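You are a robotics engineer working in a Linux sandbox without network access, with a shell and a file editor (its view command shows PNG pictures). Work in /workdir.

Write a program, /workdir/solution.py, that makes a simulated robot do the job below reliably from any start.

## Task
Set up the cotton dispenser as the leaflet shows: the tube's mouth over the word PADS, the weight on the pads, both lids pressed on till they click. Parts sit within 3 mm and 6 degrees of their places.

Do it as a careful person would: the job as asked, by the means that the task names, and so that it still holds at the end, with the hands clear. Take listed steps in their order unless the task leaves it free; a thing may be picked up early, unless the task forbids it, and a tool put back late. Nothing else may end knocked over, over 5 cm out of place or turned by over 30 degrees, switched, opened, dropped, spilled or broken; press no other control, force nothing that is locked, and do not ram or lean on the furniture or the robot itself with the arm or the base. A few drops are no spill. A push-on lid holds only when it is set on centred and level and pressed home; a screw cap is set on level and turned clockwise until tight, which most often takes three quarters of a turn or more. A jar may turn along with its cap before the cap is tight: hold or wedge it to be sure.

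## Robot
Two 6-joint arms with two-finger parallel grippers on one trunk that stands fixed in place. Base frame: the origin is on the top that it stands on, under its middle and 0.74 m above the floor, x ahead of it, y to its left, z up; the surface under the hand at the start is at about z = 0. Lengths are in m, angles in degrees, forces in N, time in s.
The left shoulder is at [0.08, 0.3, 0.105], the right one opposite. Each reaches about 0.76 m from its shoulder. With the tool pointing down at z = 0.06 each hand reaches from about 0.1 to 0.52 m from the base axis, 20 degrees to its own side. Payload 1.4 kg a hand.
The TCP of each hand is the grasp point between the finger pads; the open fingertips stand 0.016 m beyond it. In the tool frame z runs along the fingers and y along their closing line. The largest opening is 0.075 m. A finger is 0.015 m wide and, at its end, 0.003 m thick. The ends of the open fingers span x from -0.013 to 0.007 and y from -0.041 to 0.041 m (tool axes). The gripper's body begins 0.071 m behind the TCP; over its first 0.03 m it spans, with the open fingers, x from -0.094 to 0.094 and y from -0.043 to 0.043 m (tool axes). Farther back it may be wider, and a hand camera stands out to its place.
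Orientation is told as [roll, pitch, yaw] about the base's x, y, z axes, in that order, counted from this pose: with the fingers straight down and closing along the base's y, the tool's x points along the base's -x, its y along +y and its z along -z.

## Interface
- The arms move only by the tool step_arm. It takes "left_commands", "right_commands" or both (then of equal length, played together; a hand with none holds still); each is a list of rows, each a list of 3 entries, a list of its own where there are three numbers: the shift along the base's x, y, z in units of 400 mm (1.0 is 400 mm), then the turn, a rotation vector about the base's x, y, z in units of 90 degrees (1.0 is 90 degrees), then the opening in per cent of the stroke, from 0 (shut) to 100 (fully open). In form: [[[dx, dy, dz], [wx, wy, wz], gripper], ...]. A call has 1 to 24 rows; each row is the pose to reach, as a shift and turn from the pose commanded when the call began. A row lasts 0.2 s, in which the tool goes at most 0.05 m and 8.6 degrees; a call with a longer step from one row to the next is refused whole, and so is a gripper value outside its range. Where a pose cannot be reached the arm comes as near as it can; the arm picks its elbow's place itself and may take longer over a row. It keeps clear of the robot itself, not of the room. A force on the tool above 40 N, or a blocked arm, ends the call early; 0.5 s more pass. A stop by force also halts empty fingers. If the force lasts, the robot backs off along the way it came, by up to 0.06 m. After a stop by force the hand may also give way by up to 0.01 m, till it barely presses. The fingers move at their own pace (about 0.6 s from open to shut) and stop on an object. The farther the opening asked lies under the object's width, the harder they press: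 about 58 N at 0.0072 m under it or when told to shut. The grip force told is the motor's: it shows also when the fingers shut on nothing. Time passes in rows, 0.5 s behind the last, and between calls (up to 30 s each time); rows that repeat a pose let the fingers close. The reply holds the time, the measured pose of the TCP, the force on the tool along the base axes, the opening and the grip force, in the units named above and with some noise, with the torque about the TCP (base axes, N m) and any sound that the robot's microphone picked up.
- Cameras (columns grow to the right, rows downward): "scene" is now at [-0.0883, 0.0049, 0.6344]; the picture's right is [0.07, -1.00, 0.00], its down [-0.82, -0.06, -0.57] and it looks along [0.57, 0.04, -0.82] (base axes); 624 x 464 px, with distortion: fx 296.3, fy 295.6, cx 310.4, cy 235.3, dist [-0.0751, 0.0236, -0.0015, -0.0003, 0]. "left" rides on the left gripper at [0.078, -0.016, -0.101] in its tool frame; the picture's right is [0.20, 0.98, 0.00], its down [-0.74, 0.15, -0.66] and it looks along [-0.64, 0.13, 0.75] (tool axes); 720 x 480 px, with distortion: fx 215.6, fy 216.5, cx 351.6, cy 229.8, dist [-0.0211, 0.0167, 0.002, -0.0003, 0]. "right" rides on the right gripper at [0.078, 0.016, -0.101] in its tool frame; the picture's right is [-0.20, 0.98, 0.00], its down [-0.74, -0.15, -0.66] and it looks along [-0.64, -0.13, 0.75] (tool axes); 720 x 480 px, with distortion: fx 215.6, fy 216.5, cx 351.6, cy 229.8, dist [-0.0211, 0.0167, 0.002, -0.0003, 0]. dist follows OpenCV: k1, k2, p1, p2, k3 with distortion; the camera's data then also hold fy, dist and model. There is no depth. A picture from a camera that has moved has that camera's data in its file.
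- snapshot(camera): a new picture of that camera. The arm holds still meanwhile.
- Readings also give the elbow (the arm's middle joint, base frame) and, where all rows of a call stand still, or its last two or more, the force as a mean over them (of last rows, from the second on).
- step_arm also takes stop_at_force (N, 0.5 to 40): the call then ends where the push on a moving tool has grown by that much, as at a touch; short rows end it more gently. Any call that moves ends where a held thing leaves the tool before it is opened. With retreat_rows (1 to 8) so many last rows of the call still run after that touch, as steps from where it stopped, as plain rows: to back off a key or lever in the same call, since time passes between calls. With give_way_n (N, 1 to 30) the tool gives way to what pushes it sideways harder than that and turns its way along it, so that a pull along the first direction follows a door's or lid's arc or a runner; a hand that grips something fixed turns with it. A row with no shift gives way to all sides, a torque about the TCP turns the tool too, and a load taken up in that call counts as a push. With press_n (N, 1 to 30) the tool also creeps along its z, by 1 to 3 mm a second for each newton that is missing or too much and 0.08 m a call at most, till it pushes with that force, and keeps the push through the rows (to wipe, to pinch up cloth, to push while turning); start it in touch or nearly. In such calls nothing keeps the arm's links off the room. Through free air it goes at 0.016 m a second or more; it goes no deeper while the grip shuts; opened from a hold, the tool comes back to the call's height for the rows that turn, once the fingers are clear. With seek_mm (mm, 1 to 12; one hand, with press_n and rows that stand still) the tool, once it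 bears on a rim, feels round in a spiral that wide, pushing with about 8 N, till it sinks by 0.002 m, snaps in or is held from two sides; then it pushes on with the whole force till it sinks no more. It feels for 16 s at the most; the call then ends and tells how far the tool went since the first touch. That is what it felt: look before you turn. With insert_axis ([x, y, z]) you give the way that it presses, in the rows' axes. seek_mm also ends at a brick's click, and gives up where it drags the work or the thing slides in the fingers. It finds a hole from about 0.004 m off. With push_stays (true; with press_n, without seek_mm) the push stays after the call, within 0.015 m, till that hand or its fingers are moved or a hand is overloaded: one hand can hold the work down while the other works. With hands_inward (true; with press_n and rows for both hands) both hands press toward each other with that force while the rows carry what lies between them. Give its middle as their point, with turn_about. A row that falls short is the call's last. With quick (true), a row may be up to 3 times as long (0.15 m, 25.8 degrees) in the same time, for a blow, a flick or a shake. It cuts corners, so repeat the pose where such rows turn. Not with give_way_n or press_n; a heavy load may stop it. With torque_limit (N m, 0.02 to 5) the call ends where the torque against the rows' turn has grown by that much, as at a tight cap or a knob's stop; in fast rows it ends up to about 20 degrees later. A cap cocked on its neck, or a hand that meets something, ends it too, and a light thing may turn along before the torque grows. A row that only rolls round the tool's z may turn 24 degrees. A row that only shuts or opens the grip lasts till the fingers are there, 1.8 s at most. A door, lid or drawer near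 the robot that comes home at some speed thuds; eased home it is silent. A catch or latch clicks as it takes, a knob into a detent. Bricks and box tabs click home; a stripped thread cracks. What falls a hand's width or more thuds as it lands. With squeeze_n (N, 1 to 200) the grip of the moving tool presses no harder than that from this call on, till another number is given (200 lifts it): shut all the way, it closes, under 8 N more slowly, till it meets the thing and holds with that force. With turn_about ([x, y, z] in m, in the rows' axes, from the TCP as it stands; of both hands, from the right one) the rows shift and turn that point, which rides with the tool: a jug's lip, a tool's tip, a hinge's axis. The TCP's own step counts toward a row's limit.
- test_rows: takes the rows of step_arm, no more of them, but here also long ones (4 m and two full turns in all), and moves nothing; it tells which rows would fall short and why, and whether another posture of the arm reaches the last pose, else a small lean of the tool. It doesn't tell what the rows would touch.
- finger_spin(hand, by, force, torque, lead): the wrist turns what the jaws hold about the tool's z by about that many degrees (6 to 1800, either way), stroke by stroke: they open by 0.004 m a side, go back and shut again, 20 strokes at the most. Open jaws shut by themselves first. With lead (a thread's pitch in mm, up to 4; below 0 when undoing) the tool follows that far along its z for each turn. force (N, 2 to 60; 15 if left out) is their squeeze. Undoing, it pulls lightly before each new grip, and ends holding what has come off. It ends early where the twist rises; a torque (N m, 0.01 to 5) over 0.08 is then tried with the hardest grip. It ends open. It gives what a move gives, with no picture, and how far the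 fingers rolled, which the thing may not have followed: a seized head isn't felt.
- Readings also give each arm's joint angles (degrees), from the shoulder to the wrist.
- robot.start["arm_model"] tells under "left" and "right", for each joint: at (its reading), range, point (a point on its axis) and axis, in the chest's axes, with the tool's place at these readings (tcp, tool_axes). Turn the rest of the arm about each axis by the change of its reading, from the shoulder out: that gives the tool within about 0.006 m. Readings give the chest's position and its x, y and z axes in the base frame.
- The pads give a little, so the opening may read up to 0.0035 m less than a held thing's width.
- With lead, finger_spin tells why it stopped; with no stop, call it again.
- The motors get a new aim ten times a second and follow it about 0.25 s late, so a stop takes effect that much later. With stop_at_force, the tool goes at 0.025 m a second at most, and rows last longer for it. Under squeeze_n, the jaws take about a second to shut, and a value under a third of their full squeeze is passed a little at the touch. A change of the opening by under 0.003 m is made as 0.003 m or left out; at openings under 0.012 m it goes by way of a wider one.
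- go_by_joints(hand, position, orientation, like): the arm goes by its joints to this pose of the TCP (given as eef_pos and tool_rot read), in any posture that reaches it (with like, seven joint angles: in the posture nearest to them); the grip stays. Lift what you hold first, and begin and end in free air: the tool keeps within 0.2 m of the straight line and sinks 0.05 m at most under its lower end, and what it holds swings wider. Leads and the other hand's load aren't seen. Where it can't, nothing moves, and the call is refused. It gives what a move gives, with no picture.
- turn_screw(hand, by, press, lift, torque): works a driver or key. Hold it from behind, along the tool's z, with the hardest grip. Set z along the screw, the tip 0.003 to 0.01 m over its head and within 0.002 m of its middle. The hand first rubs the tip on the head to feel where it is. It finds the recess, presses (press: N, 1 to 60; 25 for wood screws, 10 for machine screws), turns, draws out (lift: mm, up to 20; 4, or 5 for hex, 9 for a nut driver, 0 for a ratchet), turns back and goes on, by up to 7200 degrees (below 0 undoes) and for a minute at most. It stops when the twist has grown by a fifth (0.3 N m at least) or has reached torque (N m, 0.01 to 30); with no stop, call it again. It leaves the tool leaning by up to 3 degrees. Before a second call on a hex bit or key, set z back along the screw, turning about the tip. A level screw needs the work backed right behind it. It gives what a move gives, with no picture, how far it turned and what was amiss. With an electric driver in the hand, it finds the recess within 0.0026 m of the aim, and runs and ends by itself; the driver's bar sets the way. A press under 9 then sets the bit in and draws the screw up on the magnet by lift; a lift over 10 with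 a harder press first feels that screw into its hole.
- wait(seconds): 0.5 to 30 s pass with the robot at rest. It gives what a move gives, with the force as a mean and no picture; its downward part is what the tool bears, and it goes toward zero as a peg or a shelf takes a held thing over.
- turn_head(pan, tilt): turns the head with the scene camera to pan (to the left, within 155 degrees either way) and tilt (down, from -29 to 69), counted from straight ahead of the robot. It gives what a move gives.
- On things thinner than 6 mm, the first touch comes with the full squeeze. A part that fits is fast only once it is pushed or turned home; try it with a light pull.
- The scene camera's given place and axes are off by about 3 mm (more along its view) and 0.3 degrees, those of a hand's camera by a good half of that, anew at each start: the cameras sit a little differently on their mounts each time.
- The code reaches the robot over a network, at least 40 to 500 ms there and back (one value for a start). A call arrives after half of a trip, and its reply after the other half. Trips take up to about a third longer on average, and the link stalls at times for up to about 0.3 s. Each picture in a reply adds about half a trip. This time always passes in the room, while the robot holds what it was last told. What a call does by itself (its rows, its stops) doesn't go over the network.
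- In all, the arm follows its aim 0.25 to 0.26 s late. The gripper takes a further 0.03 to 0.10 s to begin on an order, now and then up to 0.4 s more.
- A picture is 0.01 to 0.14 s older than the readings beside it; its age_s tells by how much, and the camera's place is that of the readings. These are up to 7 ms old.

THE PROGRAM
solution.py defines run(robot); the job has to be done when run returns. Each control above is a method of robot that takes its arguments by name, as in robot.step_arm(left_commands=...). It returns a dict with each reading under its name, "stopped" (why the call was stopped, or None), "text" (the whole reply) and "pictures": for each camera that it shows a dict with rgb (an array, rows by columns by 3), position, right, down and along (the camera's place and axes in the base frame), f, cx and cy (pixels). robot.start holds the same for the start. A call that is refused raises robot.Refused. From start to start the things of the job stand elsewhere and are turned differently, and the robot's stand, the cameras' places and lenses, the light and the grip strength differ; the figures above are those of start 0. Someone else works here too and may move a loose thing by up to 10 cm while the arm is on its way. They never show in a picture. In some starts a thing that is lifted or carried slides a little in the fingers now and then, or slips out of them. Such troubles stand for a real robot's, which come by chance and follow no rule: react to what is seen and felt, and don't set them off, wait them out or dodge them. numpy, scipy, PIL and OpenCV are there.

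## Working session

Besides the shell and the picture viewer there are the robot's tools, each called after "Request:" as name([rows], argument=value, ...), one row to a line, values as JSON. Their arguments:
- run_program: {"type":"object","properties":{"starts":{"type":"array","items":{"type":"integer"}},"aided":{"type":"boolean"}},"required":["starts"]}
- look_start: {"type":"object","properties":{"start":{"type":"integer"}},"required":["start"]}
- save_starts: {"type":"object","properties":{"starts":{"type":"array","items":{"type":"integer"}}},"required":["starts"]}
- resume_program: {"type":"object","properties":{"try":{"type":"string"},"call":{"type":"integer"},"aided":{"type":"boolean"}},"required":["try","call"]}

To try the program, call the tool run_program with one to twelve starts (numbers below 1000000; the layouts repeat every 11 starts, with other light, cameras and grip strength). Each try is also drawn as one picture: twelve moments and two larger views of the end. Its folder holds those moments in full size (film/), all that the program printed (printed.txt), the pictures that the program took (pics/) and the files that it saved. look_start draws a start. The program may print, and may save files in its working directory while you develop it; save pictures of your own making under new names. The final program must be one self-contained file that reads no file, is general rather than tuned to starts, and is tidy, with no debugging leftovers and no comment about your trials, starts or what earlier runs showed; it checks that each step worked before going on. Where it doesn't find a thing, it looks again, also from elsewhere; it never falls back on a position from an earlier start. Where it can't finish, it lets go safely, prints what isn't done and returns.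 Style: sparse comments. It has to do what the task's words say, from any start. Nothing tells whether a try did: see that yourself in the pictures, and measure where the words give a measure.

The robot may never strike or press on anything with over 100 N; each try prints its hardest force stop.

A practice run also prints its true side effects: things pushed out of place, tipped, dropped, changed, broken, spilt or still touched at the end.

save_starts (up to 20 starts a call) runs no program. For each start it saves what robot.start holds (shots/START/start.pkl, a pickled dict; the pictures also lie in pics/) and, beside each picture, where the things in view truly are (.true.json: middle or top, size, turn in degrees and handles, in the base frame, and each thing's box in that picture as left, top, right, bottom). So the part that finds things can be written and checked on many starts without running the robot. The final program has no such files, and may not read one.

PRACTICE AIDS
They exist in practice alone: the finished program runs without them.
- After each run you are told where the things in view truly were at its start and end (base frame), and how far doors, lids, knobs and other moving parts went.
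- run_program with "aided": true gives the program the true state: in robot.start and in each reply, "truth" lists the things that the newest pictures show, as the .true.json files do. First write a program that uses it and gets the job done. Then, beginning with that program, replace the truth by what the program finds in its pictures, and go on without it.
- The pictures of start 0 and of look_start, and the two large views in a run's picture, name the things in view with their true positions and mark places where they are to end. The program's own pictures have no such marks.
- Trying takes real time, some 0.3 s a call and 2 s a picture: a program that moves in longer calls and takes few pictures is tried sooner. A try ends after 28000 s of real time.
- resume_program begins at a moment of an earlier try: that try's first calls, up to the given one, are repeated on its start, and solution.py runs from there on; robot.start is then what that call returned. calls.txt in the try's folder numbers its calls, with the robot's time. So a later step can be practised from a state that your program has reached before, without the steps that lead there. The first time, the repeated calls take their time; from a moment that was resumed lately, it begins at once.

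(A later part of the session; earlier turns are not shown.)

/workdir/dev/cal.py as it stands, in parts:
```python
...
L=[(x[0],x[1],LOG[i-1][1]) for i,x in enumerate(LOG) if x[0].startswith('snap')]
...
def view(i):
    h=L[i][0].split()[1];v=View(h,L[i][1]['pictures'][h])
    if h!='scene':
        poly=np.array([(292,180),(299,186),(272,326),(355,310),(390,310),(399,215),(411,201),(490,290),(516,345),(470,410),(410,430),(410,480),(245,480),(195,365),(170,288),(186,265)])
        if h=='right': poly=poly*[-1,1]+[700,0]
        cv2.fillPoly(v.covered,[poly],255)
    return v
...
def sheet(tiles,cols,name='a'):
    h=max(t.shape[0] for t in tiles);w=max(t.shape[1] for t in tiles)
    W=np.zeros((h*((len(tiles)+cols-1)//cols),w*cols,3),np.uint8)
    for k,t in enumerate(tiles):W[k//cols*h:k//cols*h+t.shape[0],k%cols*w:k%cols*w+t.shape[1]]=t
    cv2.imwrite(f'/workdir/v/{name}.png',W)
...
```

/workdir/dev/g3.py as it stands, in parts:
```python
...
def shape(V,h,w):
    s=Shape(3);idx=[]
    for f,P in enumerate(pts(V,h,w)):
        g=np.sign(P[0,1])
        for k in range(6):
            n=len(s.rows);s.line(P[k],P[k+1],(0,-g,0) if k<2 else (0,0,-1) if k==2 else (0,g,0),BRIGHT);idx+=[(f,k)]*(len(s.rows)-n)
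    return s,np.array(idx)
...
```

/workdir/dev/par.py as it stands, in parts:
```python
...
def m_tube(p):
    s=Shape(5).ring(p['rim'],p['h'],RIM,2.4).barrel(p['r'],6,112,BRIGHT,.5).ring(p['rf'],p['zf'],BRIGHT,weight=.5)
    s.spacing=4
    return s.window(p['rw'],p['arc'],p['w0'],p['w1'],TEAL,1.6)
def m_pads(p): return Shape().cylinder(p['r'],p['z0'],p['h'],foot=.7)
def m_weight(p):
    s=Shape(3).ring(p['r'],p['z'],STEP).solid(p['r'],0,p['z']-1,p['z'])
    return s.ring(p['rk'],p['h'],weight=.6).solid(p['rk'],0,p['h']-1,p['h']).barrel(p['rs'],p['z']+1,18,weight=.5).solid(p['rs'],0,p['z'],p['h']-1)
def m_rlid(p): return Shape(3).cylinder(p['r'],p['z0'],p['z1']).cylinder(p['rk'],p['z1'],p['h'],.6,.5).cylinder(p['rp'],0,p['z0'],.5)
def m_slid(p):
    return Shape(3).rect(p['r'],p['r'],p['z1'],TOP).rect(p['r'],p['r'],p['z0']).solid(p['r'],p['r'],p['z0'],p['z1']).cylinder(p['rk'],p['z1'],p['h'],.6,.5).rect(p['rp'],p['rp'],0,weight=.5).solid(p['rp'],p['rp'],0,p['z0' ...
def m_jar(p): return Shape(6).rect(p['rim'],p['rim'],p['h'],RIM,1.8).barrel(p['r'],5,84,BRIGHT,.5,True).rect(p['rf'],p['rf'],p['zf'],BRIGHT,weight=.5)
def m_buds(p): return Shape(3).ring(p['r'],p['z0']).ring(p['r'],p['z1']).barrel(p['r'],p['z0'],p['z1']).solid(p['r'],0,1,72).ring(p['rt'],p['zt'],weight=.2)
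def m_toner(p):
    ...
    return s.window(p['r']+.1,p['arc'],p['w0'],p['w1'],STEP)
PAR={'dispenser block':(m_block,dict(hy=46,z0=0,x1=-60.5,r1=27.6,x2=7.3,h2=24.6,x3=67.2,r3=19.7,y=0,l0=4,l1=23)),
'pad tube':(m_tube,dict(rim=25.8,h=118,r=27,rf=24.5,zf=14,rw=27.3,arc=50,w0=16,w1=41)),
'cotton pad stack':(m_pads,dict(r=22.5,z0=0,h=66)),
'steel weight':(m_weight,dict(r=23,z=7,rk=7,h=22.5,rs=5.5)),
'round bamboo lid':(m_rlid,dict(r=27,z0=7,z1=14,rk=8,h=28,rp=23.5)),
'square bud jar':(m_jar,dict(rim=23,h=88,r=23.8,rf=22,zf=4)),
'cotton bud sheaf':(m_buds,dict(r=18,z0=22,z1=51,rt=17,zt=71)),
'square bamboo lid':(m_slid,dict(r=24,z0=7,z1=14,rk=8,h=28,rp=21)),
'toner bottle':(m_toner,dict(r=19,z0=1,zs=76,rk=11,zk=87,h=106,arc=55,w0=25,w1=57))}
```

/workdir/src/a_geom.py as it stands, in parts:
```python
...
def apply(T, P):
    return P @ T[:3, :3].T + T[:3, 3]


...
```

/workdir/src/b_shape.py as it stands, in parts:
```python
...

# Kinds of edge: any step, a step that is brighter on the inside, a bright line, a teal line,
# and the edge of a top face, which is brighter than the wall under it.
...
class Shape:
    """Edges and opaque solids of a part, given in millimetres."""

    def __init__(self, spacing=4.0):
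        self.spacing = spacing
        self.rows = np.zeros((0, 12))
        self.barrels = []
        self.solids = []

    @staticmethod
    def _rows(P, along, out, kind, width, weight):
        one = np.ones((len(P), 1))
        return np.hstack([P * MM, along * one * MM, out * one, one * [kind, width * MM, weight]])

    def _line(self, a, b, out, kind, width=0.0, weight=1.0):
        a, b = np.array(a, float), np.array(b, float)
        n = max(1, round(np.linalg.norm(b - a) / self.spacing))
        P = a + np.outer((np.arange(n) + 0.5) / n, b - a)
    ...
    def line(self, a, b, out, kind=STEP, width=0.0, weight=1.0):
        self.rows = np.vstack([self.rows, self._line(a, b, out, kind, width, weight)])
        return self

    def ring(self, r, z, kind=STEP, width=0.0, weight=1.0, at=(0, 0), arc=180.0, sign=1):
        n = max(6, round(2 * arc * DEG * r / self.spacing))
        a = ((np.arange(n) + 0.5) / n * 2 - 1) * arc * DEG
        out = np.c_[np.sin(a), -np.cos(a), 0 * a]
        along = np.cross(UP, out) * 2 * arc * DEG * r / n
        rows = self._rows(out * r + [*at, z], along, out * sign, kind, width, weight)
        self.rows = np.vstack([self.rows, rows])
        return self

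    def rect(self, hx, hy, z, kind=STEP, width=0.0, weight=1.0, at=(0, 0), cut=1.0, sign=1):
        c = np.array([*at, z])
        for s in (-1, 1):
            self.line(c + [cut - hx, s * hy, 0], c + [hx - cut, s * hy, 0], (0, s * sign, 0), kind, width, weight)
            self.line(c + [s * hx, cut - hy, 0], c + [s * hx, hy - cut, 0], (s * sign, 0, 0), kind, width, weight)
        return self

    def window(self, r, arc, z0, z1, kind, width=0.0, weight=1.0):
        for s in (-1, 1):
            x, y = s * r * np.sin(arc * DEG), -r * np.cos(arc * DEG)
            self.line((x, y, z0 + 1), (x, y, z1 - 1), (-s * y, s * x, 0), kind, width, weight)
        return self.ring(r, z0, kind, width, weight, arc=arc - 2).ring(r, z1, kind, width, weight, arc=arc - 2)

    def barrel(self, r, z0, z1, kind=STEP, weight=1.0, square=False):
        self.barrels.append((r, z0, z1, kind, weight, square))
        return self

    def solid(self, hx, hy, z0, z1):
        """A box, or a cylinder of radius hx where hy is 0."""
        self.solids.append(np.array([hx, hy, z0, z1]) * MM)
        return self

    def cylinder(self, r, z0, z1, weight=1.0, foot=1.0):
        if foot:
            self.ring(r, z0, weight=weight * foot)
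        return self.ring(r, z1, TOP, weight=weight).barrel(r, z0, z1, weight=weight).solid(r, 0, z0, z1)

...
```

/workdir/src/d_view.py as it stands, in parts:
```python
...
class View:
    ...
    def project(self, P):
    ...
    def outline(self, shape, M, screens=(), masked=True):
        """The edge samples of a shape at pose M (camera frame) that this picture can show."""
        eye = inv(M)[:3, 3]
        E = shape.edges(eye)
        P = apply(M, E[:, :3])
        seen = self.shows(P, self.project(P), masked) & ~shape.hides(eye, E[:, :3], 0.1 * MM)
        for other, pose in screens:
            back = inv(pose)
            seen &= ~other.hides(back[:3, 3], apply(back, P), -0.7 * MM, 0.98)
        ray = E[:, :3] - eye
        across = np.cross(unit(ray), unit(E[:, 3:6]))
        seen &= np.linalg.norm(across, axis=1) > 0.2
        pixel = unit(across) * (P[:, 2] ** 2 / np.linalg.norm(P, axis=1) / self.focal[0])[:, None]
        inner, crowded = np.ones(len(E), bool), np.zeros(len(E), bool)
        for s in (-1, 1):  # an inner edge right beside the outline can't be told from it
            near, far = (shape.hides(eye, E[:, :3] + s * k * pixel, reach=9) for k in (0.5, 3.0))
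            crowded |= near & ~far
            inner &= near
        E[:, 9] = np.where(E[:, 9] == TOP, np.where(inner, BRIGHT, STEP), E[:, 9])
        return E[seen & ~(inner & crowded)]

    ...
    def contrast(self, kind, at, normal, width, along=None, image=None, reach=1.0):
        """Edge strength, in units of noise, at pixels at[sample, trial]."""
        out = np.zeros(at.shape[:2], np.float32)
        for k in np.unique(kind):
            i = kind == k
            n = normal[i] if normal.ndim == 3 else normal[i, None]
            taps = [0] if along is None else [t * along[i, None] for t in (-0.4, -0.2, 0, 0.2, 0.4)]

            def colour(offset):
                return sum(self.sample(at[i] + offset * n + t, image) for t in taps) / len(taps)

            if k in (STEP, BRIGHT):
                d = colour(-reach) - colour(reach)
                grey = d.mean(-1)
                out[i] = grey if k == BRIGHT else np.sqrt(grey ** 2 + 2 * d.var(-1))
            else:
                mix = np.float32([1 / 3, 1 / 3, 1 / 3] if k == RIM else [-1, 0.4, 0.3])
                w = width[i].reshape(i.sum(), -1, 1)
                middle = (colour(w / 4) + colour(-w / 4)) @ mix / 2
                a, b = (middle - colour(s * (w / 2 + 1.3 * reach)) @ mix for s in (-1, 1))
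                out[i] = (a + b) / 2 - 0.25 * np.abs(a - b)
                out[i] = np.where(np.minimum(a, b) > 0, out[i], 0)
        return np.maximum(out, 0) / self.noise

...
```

```bash
cd /workdir && cat dev/a3.py; cat dev/crops.py | head -30
```

```text
exec(open('dev/cal.py').read());exec(open('dev/par.py').read())
ids=list(range(11,len(L)));V={i:view(i) for i in ids}
C={i:V[i].told@twist(np.r_[[-1*MM,0,-5*MM] if V[i].name=='left' else [-4*MM,0,2*MM],np.array([.5,-.4,-1.7] if V[i].name=='left' else [2.6,-1,-1.9])*DEG]) for i in ids}
key=lambda n,i:(n,(i>=51) if n=='dispenser block' else 0)
O={key(n,i):truth(n) for n in PAR for i in ids}
for it in range(8):
    SH={n:f(p) for n,(f,p) in PAR.items()}
    dS={n:[f({**p,k:p[k]+1e-4}) for k in p] for n,(f,p) in PAR.items()}
    ix={};N=0
    for k,m in [(i,6) for i in ids]+[(k,3) for k in O]+[(n,len(PAR[n][1])) for n in PAR]: ix[k]=np.arange(N,N+m);N+=m
    A=np.zeros((N,N));g=np.zeros(N);Q={n:[] for n in PAR};F={}
    for i in ids:
        v=V[i];A[ix[i],ix[i]]+=np.r_[[1/.005**2]*3,[1/.02**2]*3]
        for n in PAR:
            M=inv(C[i])@O[key(n,i)]
            if np.linalg.norm(M[:3,3])>.33 or M[2,3]<.02:continue
            scr=[(SH[m],inv(C[i])@O[key(m,i)]) for m in PAR if m!=n]
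            pr=camprior(M,*((3,1) if it<2 else(.7,.2)))
            if it<4:
                f=v.fit(SH[n],M,pr,scr)
                if not f or f.count<30 or f.quality<.35:continue
                Mf=f.pose
            else: Mf=M
            E=v.outline(SH[n],Mf,scr)
            if len(E)<30:continue
            off,tr,J=v.match(E,Mf,3 if it<5 else 2)
            eye=inv(Mf)[:3,3];E0=SH[n].edges(eye);sel=np.abs(E[:,None,:9]-E0[None,:,:9]).sum(2).argmin(1)
            Jd=np.stack([(J[:,:3]*((s.edges(eye)-E0)[sel,:3] if len(s.edges(eye))==len(E0) else 0)).sum(1)/1e-4 for s in dS[n]],1)
            ag=tr/(1+(off/(2.5 if it<4 else .8))**2)**2;w=ag*E[:,11]/.5**2
            Q[n].append(ag@E[:,11]/E[:,11].sum());F[i,n]=Q[n][-1]
            if Q[n][-1]<.3:continue
            r=off+J@untwist(inv(M)@Mf)
            H=np.array([untwist(inv(M)@twist(-e*1e-5)@M)/1e-5 for e in np.eye(6)]).T
            JJ=np.c_[J@H,J[:,[0,1,5]],Jd];k=np.r_[ix[i],ix[key(n,i)],ix[n]]
            A[np.ix_(k,k)]+=JJ.T*w@JJ;g[k]+=JJ.T@(w*r)
    for k in O:
        wt=1/np.array([.0003,.0003,.005])**2;A[ix[k],ix[k]]+=wt;g[ix[k]]+=wt*untwist(inv(O[k])@truth(k[0]))[[0,1,5]]
    for n in PAR:A[ix[n],ix[n]]+=1/(1.5**2 if it else .3**2)
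    d=np.linalg.solve(A,g)
    for i in ids:C[i]=C[i]@twist(d[ix[i]])
    for k in O:O[k]=O[k]@upright(*d[ix[k]][:2],0,d[ix[k]][2])
    for n,(f,p) in PAR.items():
        for k,x in zip(p,d[ix[n]]):p[k]+=x
sd=np.sqrt(np.diag(np.linalg.inv(A)))
for n,(f,p) in PAR.items():print(n,len(Q[n]),np.percentile(Q[n],[10,50,90]),' '.join(f'{k}={x:.2f}({e:.2f})' for (k,x),e in zip(p.items(),sd[ix[n]])))
for k in O:print(k,untwist(inv(truth(k[0]))@O[k])[[0,1,5]]/[MM,MM,DEG])
pickle.dump((C,O,{n:p for n,(f,p) in PAR.items()},{i:A[np.ix_(ix[i],ix[i])] for i in ids},F),open('dev/ba.pkl','wb'))
sheet([draw(V[i],[(SH[L[i][0].split(' ',2)[2]],inv(C[i])@O[key(L[i][0].split(' ',2)[2],i)])],size=380) for i in (16,21,32,35,37,40,43,44,67,68,69,74,77,81,82)],5)
import sys;sys.path.insert(0,'dev')
from lib1 import *
L=[x for x in pickle.load(open('runs/006_start0/log.pkl','rb')) if x[0].startswith('snap')]
T={t['name']:t for x in L for t in x[1]['truth']}
tiles=[]
for i,(t,r,c) in enumerate(L):
    _,h,n=t.split(' ',2)
    if n not in T or i not in eval(sys.argv[1]):continue
    P=r['pictures'][h];R=np.c_[P['right'],P['down'],P['along']]
    c=np.array(T[n]['centre'])-P['position'];d=np.linalg.norm(c);z=c/d;x=np.cross(z,[0,0,1]);x/=np.linalg.norm(x)
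    V=np.c_[x,np.cross(z,x),z];S=470;f=S*d/np.linalg.norm(T[n]['size'])/1.05
    K=np.array([[P['f'],0,P['cx']],[0,P['fy'],P['cy']],[0,0,1]])
    m=cv2.initUndistortRectifyMap(K,P['dist'],V.T@R,np.array([[f,0,S/2],[0,f,S/2],[0,0,1]]),(S,S),cv2.CV_32FC1)
    im=cv2.remap(P['rgb'][...,::-1],*m,cv2.INTER_CUBIC).astype(float)
    lo,hi=np.percentile(im[100:-100,150:-150],[1,99.5]);im=np.clip((im-lo)/(hi-lo)*200+30,0,255).astype(np.uint8)
    cv2.putText(im,f'{i} {n}',(3,14),0,.5,(0,255,255));tiles.append(im)
while len(tiles)%4:tiles.append(tiles[0]*0)
cv2.imwrite('v/a.png',np.vstack([np.hstack(tiles[i:i+4]) for i in range(0,len(tiles),4)]))
print([(i,x[0][5:]) for i,x in enumerate(L) if i==0 or L[i-1][0]!=x[0]])
```

```bash
cd /workdir && cat > dev/g4.py <<'E'
exec(open('dev/cal.py').read());exec(open('dev/par.py').read())
C,O,P,I,F=pickle.load(open('dev/ba.pkl','rb'))
tiles=[]
for n in ('steel weight','round bamboo lid','square bamboo lid','toner bottle','square bud jar','pad tube'):
    c=[]
    for i in C:
        if L[i][0].split()[1]=='scene':continue
        M=inv(C[i])@O[n];v=view(i);sh=PAR[n][0](P[n] if isinstance(P[n],dict) else dict(zip(PAR[n][1],P[n])))
        a=len(v.outline(sh,M));b=len(v.outline(sh,M,masked=False))
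        if a>20 and a==b and M[2,3]/np.linalg.norm(M[:3,3])>.55: c.append((M[2,3],i,v,sh,M))
    c.sort(key=lambda x:x[0])
    for d,i,v,sh,M in c[:4]:
        A=v.project(apply(M,v.outline(sh,M)[:,:3]));lo=np.maximum(A.min(0)-12,0).astype(int);hi=np.minimum(A.max(0)+12,v.size).astype(int)
        im=np.clip(np.array(L[i][1]['pictures'][v.name]['rgb'])[lo[1]:hi[1],lo[0]:hi[0],::-1]*(140/v.level),0,255).astype(np.uint8);s=300/(hi-lo).max()
        tiles.append(cv2.resize(im,None,fx=s,fy=s,interpolation=cv2.INTER_CUBIC))
sheet(tiles,6)
E
python dev/g4.py
```

```text
Traceback (most recent call last):
  File "/workdir/dev/g4.py", line 8, in <module>
    M=inv(C[i])@O[n];v=view(i);sh=PAR[n][0](P[n] if isinstance(P[n],dict) else dict(zip(PAR[n][1],P[n])))
                ~^^^
KeyError: 'steel weight'
```

View /workdir/v/a.png

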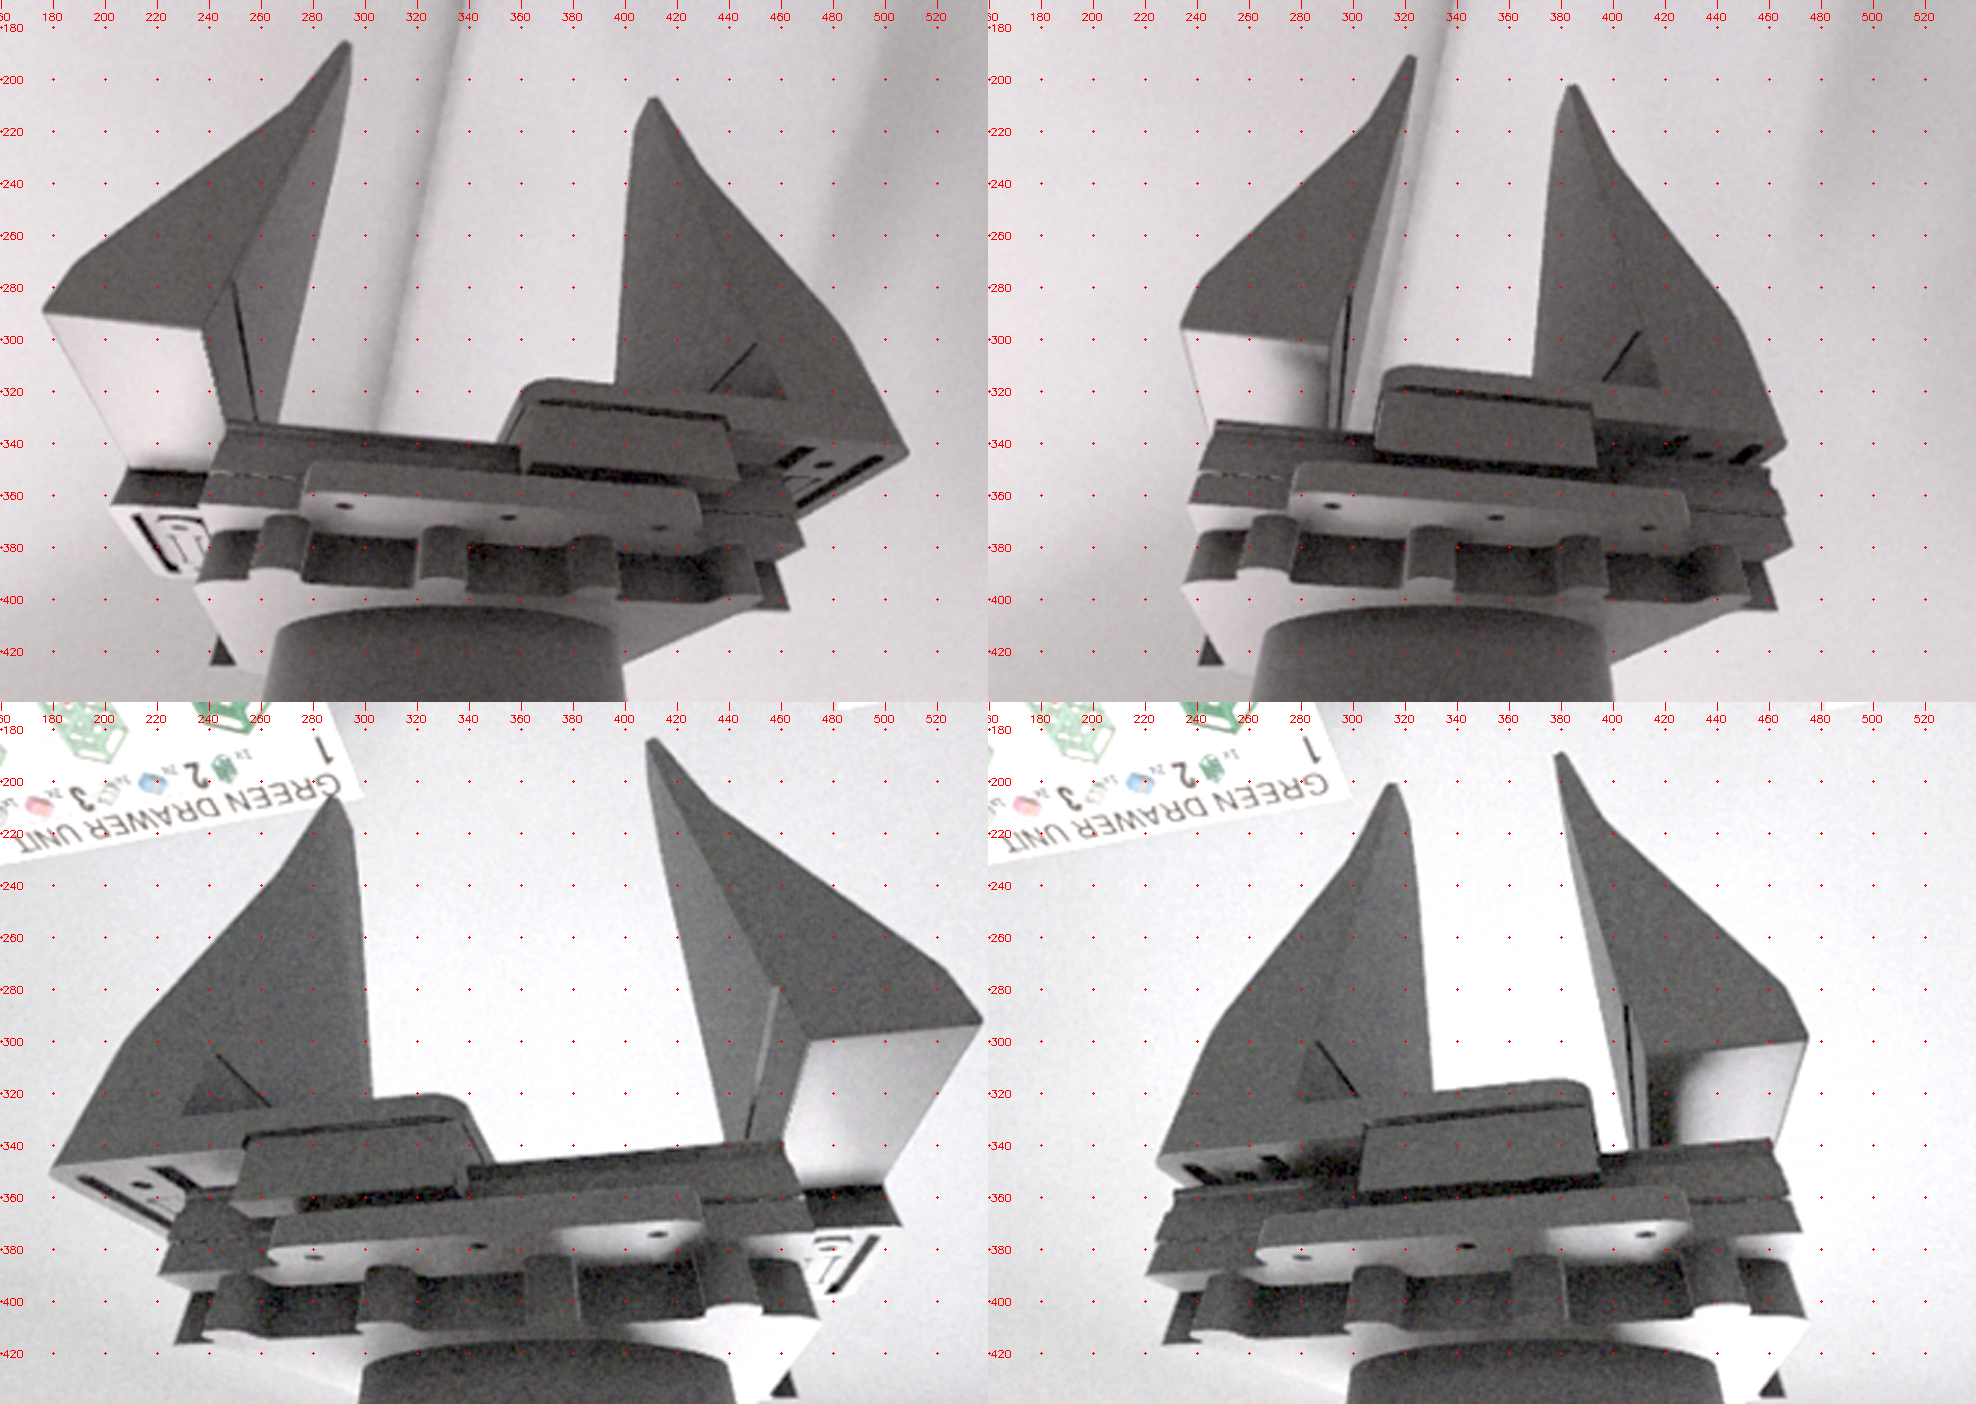

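```bash
cd /workdir && sed -i 's/S=470/S=340/' dev/crops.py && python dev/crops.py "(32,34,40,43,44,68,69,72,74,75,81,82)"
```

```text
[(0, 'left grip 0'), (1, 'left grip 50'), (2, 'left grip 100'), (3, 'right grip 0'), (4, 'right grip 50'), (5, 'right grip 100'), (6, 'scene '), (7, 'right other'), (8, 'left other'), (9, 'right other'), (10, 'left other'), (11, 'left dispenser block'), (31, 'left pad tube'), (36, 'left cotton pad stack'), (39, 'left round bamboo lid'), (42, 'left steel weight'), (46, 'right dispenser block'), (66, 'right square bud jar'), (73, 'right toner bottle'), (76, 'right cotton bud sheaf'), (79, 'right square bamboo lid')]
```

View /workdir/v/a.png

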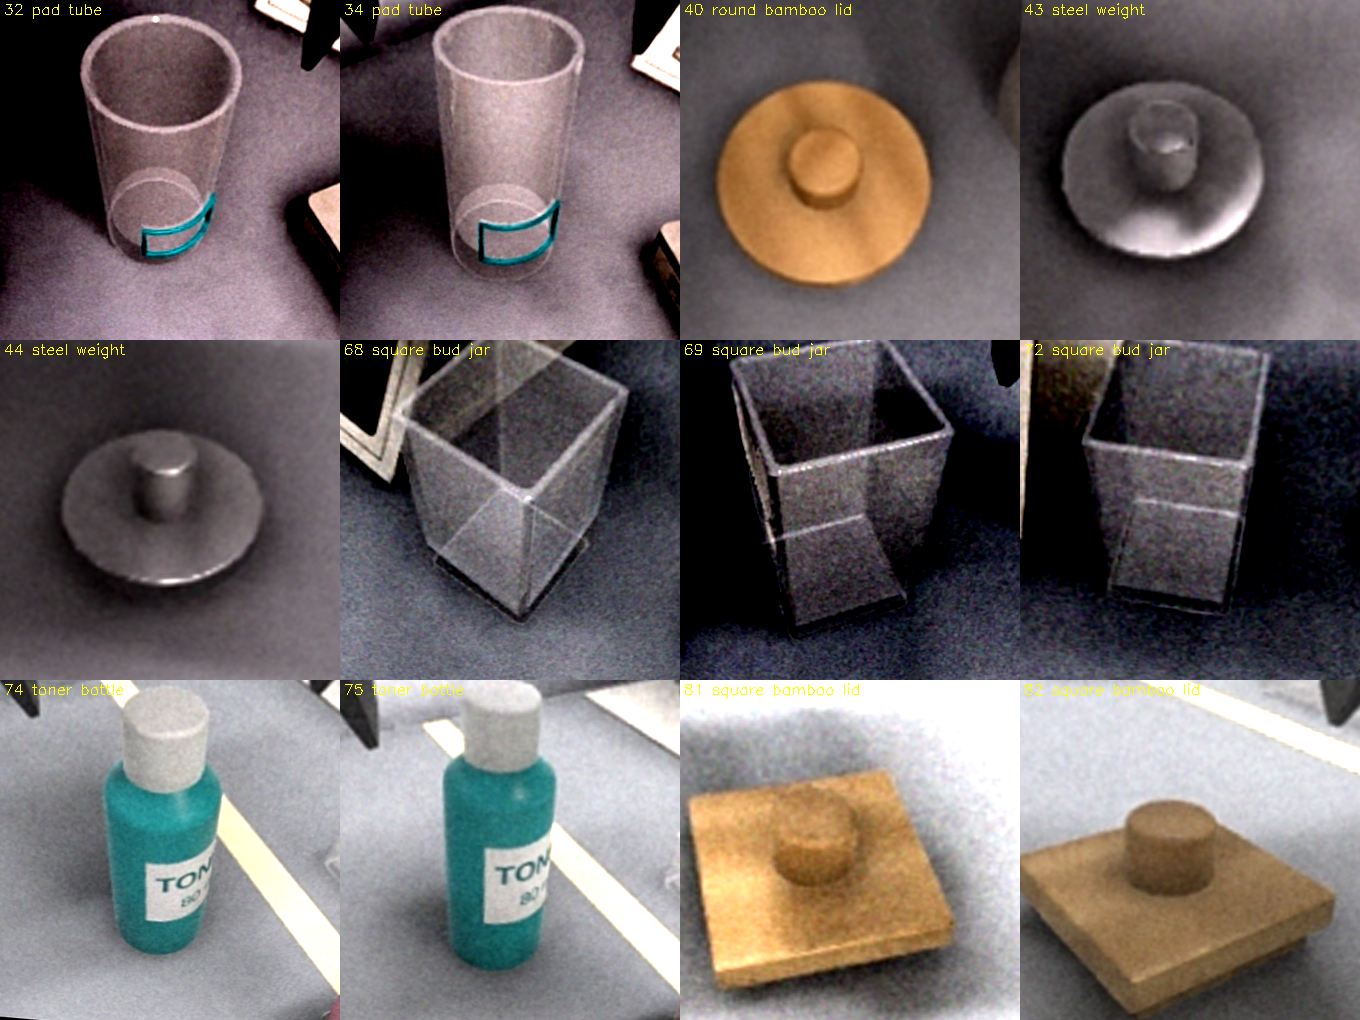

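```bash
cd /workdir && python - <<'E'
s=open('src/b_shape.py').read()
a=s.index('# Kinds of edge');b=s.index('    @staticmethod')
s=s[:a]+'''# Kinds of edge: steps to a brighter, bamboo, pink or teal inside; bright and teal lines; any step;
# and the edge of a top face, which is brighter than the wall under it.
BRIGHT, BAMBOO, PINK, TEAL, RIM, TRIM, STEP, TOP = range(8)
MIXES = np.float32([[0.33, 0.34, 0.33], [0.4, 0.5, -0.9], [0.6, -1.4, 0.8], [-0.7, 0.2, 0.5],
                    [0.33, 0.34, 0.33], [-1, 0.4, 0.3]])


class Shape:
    """Edges and opaque solids of a part, given in millimetres; skin is its outline's kind."""

    def __init__(self, spacing=4.0, skin=STEP):
        self.spacing, self.skin = spacing, skin
        self.rows = np.zeros((0, 12))
        self.barrels = []
        self.solids = []

'''+s[b:]
s=s.replace('''    def ring(self, r, z, kind=STEP, width=0.0, weight=1.0, at=(0, 0), arc=180.0, sign=1):''','''    def ring(self, r, z, kind=STEP, width=0.0, weight=1.0, at=(0, 0), arc=180.0, sign=1, rise=0):''')
s=s.replace("along, out * sign, kind","along, UP * rise if rise else out * sign, kind")
a=s.index('    def window');b=s.index('    def barrel')
s=s[:a]+'''    def window(self, r, arc, z0, z1, kind, width=0.0, weight=1.0):
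        for s, z in ((1, z0), (-1, z1)):
            x, y = s * r * np.sin(arc * DEG), -r * np.cos(arc * DEG)
            self.line((x, y, z0 + 1), (x, y, z1 - 1), (s * y, -s * x, 0), kind, width, weight)
            self.ring(r, z, kind, width, weight, arc=arc - 2, rise=s)
        return self

'''+s[b:]
open('src/b_shape.py','w').write(s)
s=open('src/d_view.py').read()
s=s.replace("        E[:, 9] = np.where(E[:, 9] == TOP, np.where(inner, BRIGHT, STEP), E[:, 9])\n","        E[~inner & (E[:, 9] >= STEP), 9] = shape.skin\n        E[E[:, 9] == TOP, 9] = BRIGHT\n")
a=s.index('            if k in (STEP, BRIGHT):');b=s.index("                w = width[i]")
s=s[:a]+'''            if k == STEP:
                d = colour(-reach) - colour(reach)
                grey = d @ MIXES[BRIGHT]
                out[i] = np.sqrt(np.maximum(2 * (d * d) @ MIXES[BRIGHT] - grey ** 2, 0))
            elif k < RIM:
                out[i] = (colour(-reach) - colour(reach)) @ MIXES[k]
            else:
                mix = MIXES[k]
'''+s[b:]
s=s.replace("for k in np.unique(kind):","for k in np.unique(kind).astype(int):")
open('src/d_view.py','w').write(s)
s=open('dev/par.py').read()
s=s.replace("p['w1'],TEAL,1.6)","p['w1'],TRIM,1.6)")
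a=s.index('def m_weight');b=s.index('def m_jar')
s=s[:a]+'''def m_weight(p):
    s=Shape(3).ring(p['r'],p['z'],STEP).solid(p['r'],0,p['z']-1,p['z'])
    return s.ring(p['rk'],p['h'],weight=.5).solid(p['rk'],0,p['h']-1,p['h']).solid(5.5,0,p['z'],p['h']-1)
def m_rlid(p): return Shape(3,BAMBOO).cylinder(p['r'],p['z0'],p['z1']).cylinder(p['rk'],p['z1'],p['h'],.4,.5).cylinder(p['rp'],0,p['z0'],.3)
def m_slid(p):
    return Shape(3,BAMBOO).rect(p['r'],p['r'],p['z1'],TOP).rect(p['r'],p['r'],p['z0']).solid(p['r'],p['r'],p['z0'],p['z1']).cylinder(p['rk'],p['z1'],p['h'],.4,.5).rect(p['rp'],p['rp'],0,weight=.3).solid(p['rp'],p['rp'],0,p['z0'])
'''+s[b:]
a=s.index('def m_buds');b=s.index('PAR=')
s=s[:a]+'''def m_buds(p): return Shape(3).ring(p['r'],p['z0'],PINK,rise=-1).ring(p['r'],p['z1'],PINK,rise=1).barrel(p['r'],p['z0'],p['z1'],PINK).solid(p['r'],0,3,70)
def m_toner(p):
    s=Shape().ring(p['r'],p['z0'],TEAL).barrel(p['r'],3,p['zs']-2,TEAL).solid(p['r'],0,p['z0'],p['zs']).cylinder(p['rk'],p['zk'],p['h'])
    return s.window(p['r']+.1,p['arc'],p['w0'],p['w1'],TEAL)
'''+s[b:]
s=s.replace("dict(r=23,z=7,rk=7,h=22.5,rs=5.5)","dict(r=22.6,z=7.3,rk=6.7,h=23)").replace("dict(r=27,z0=7,z1=14,rk=8,h=28,rp=23.5)","dict(r=27,z0=7.5,z1=15,rk=8,h=27.7,rp=21.6)").replace("dict(r=24,z0=7,z1=14,rk=8,h=28,rp=21)","dict(r=24,z0=7.5,z1=15,rk=8,h=27.7,rp=19.5)").replace("rk=11,zk=87,h=106,arc=55,w0=25,w1=57","rk=11.8,zk=86,h=106,arc=55,w0=27.7,w1=54.7").replace("dict(r=18,z0=22,z1=51,rt=17,zt=71)","dict(r=17.6,z0=22.5,z1=51.5)")
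s=s.replace("dict(rim=25.8,h=118,r=27,rf=24.5,zf=14,rw=27.3,arc=50,w0=16,w1=41)","dict(rim=25.6,h=118,r=27,rf=24.4,zf=18,rw=27,arc=43.3,w0=18.6,w1=44.5)").replace("dict(rim=23,h=88,r=23.8,rf=22,zf=4)","dict(rim=22.7,h=88,r=23.8,rf=21,zf=5.5)").replace("x1=-60.5,r1=27.6,x2=7.3,h2=24.6,x3=67.2,r3=19.7,y=0,l0=4,l1=23","x1=-61.5,r1=27.8,x2=6.4,h2=24.9,x3=66.3,r3=19.8,y=0,l0=6,l1=22.3")
open('dev/par.py','w').write(s)
E
sed -i 's/size=380/size=300/' dev/a3.py; time python dev/a3.py
```

```text
dispenser block 46 [0.68 0.81 0.91] hy=46.03(0.02) z0=0.37(0.07) x1=-61.51(0.04) r1=27.77(0.02) x2=6.39(0.04) h2=24.92(0.02) x3=66.23(0.03) r3=19.78(0.02) y=-0.40(0.02) l0=6.09(0.05) l1=22.32(0.04)
pad tube 35 [0.5  0.62 0.76] rim=25.40(0.03) h=118.24(0.06) r=26.95(0.02) rf=24.34(0.04) zf=18.15(0.09) rw=26.94(0.04) arc=43.27(0.09) w0=18.67(0.08) w1=44.59(0.07)
cotton pad stack 14 [0.74 0.85 0.92] r=22.42(0.02) z0=2.32(0.14) h=65.27(0.08)
steel weight 8 [0.64 0.77 0.87] r=22.43(0.04) z=7.29(0.19) rk=6.59(0.09) h=23.13(0.21)
round bamboo lid 12 [0.76 0.82 0.88] r=26.78(0.03) z0=7.50(1.50) z1=15.26(0.08) rk=8.13(0.05) h=27.28(0.15) rp=20.24(0.50)
square bud jar 13 [0.37 0.59 0.66] rim=22.52(0.06) h=88.16(0.49) r=23.21(0.07) rf=20.65(0.07) zf=6.92(0.52)
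cotton bud sheaf 6 [0.59 0.75 0.8 ] r=17.16(0.05) z0=23.03(0.51) z1=52.21(0.49)
square bamboo lid 5 [0.7  0.78 0.84] r=24.66(0.28) z0=6.05(0.59) z1=12.53(0.58) rk=8.77(0.13) h=25.26(0.61) rp=21.18(0.55)
toner bottle 13 [0.52 0.61 0.67] r=18.59(0.05) z0=2.62(0.51) zs=76.00(1.50) rk=11.86(0.04) zk=87.05(0.48) h=106.22(0.48) arc=68.61(0.36) w0=28.36(0.49) w1=48.03(0.49)
('dispenser block', False) [ 0.09  0.23 -0.09]
('dispenser block', True) [-0.09  0.13 -0.09]
('pad tube', 0) [-0.07 -0.21  0.23]
('cotton pad stack', 0) [0.05 0.15 0.  ]
('steel weight', 0) [-0.54  0.17  0.  ]
('round bamboo lid', 0) [ 0.08 -0.3   0.  ]
('square bud jar', 0) [-0.03  0.01  0.09]
('cotton bud sheaf', 0) [-0.05  0.02  0.  ]
('square bamboo lid', 0) [0.   0.01 0.01]
('toner bottle', 0) [ 0.06 -0.06 -0.  ]
real	0m41.854s
user	0m41.797s
sys	0m0.412s
```

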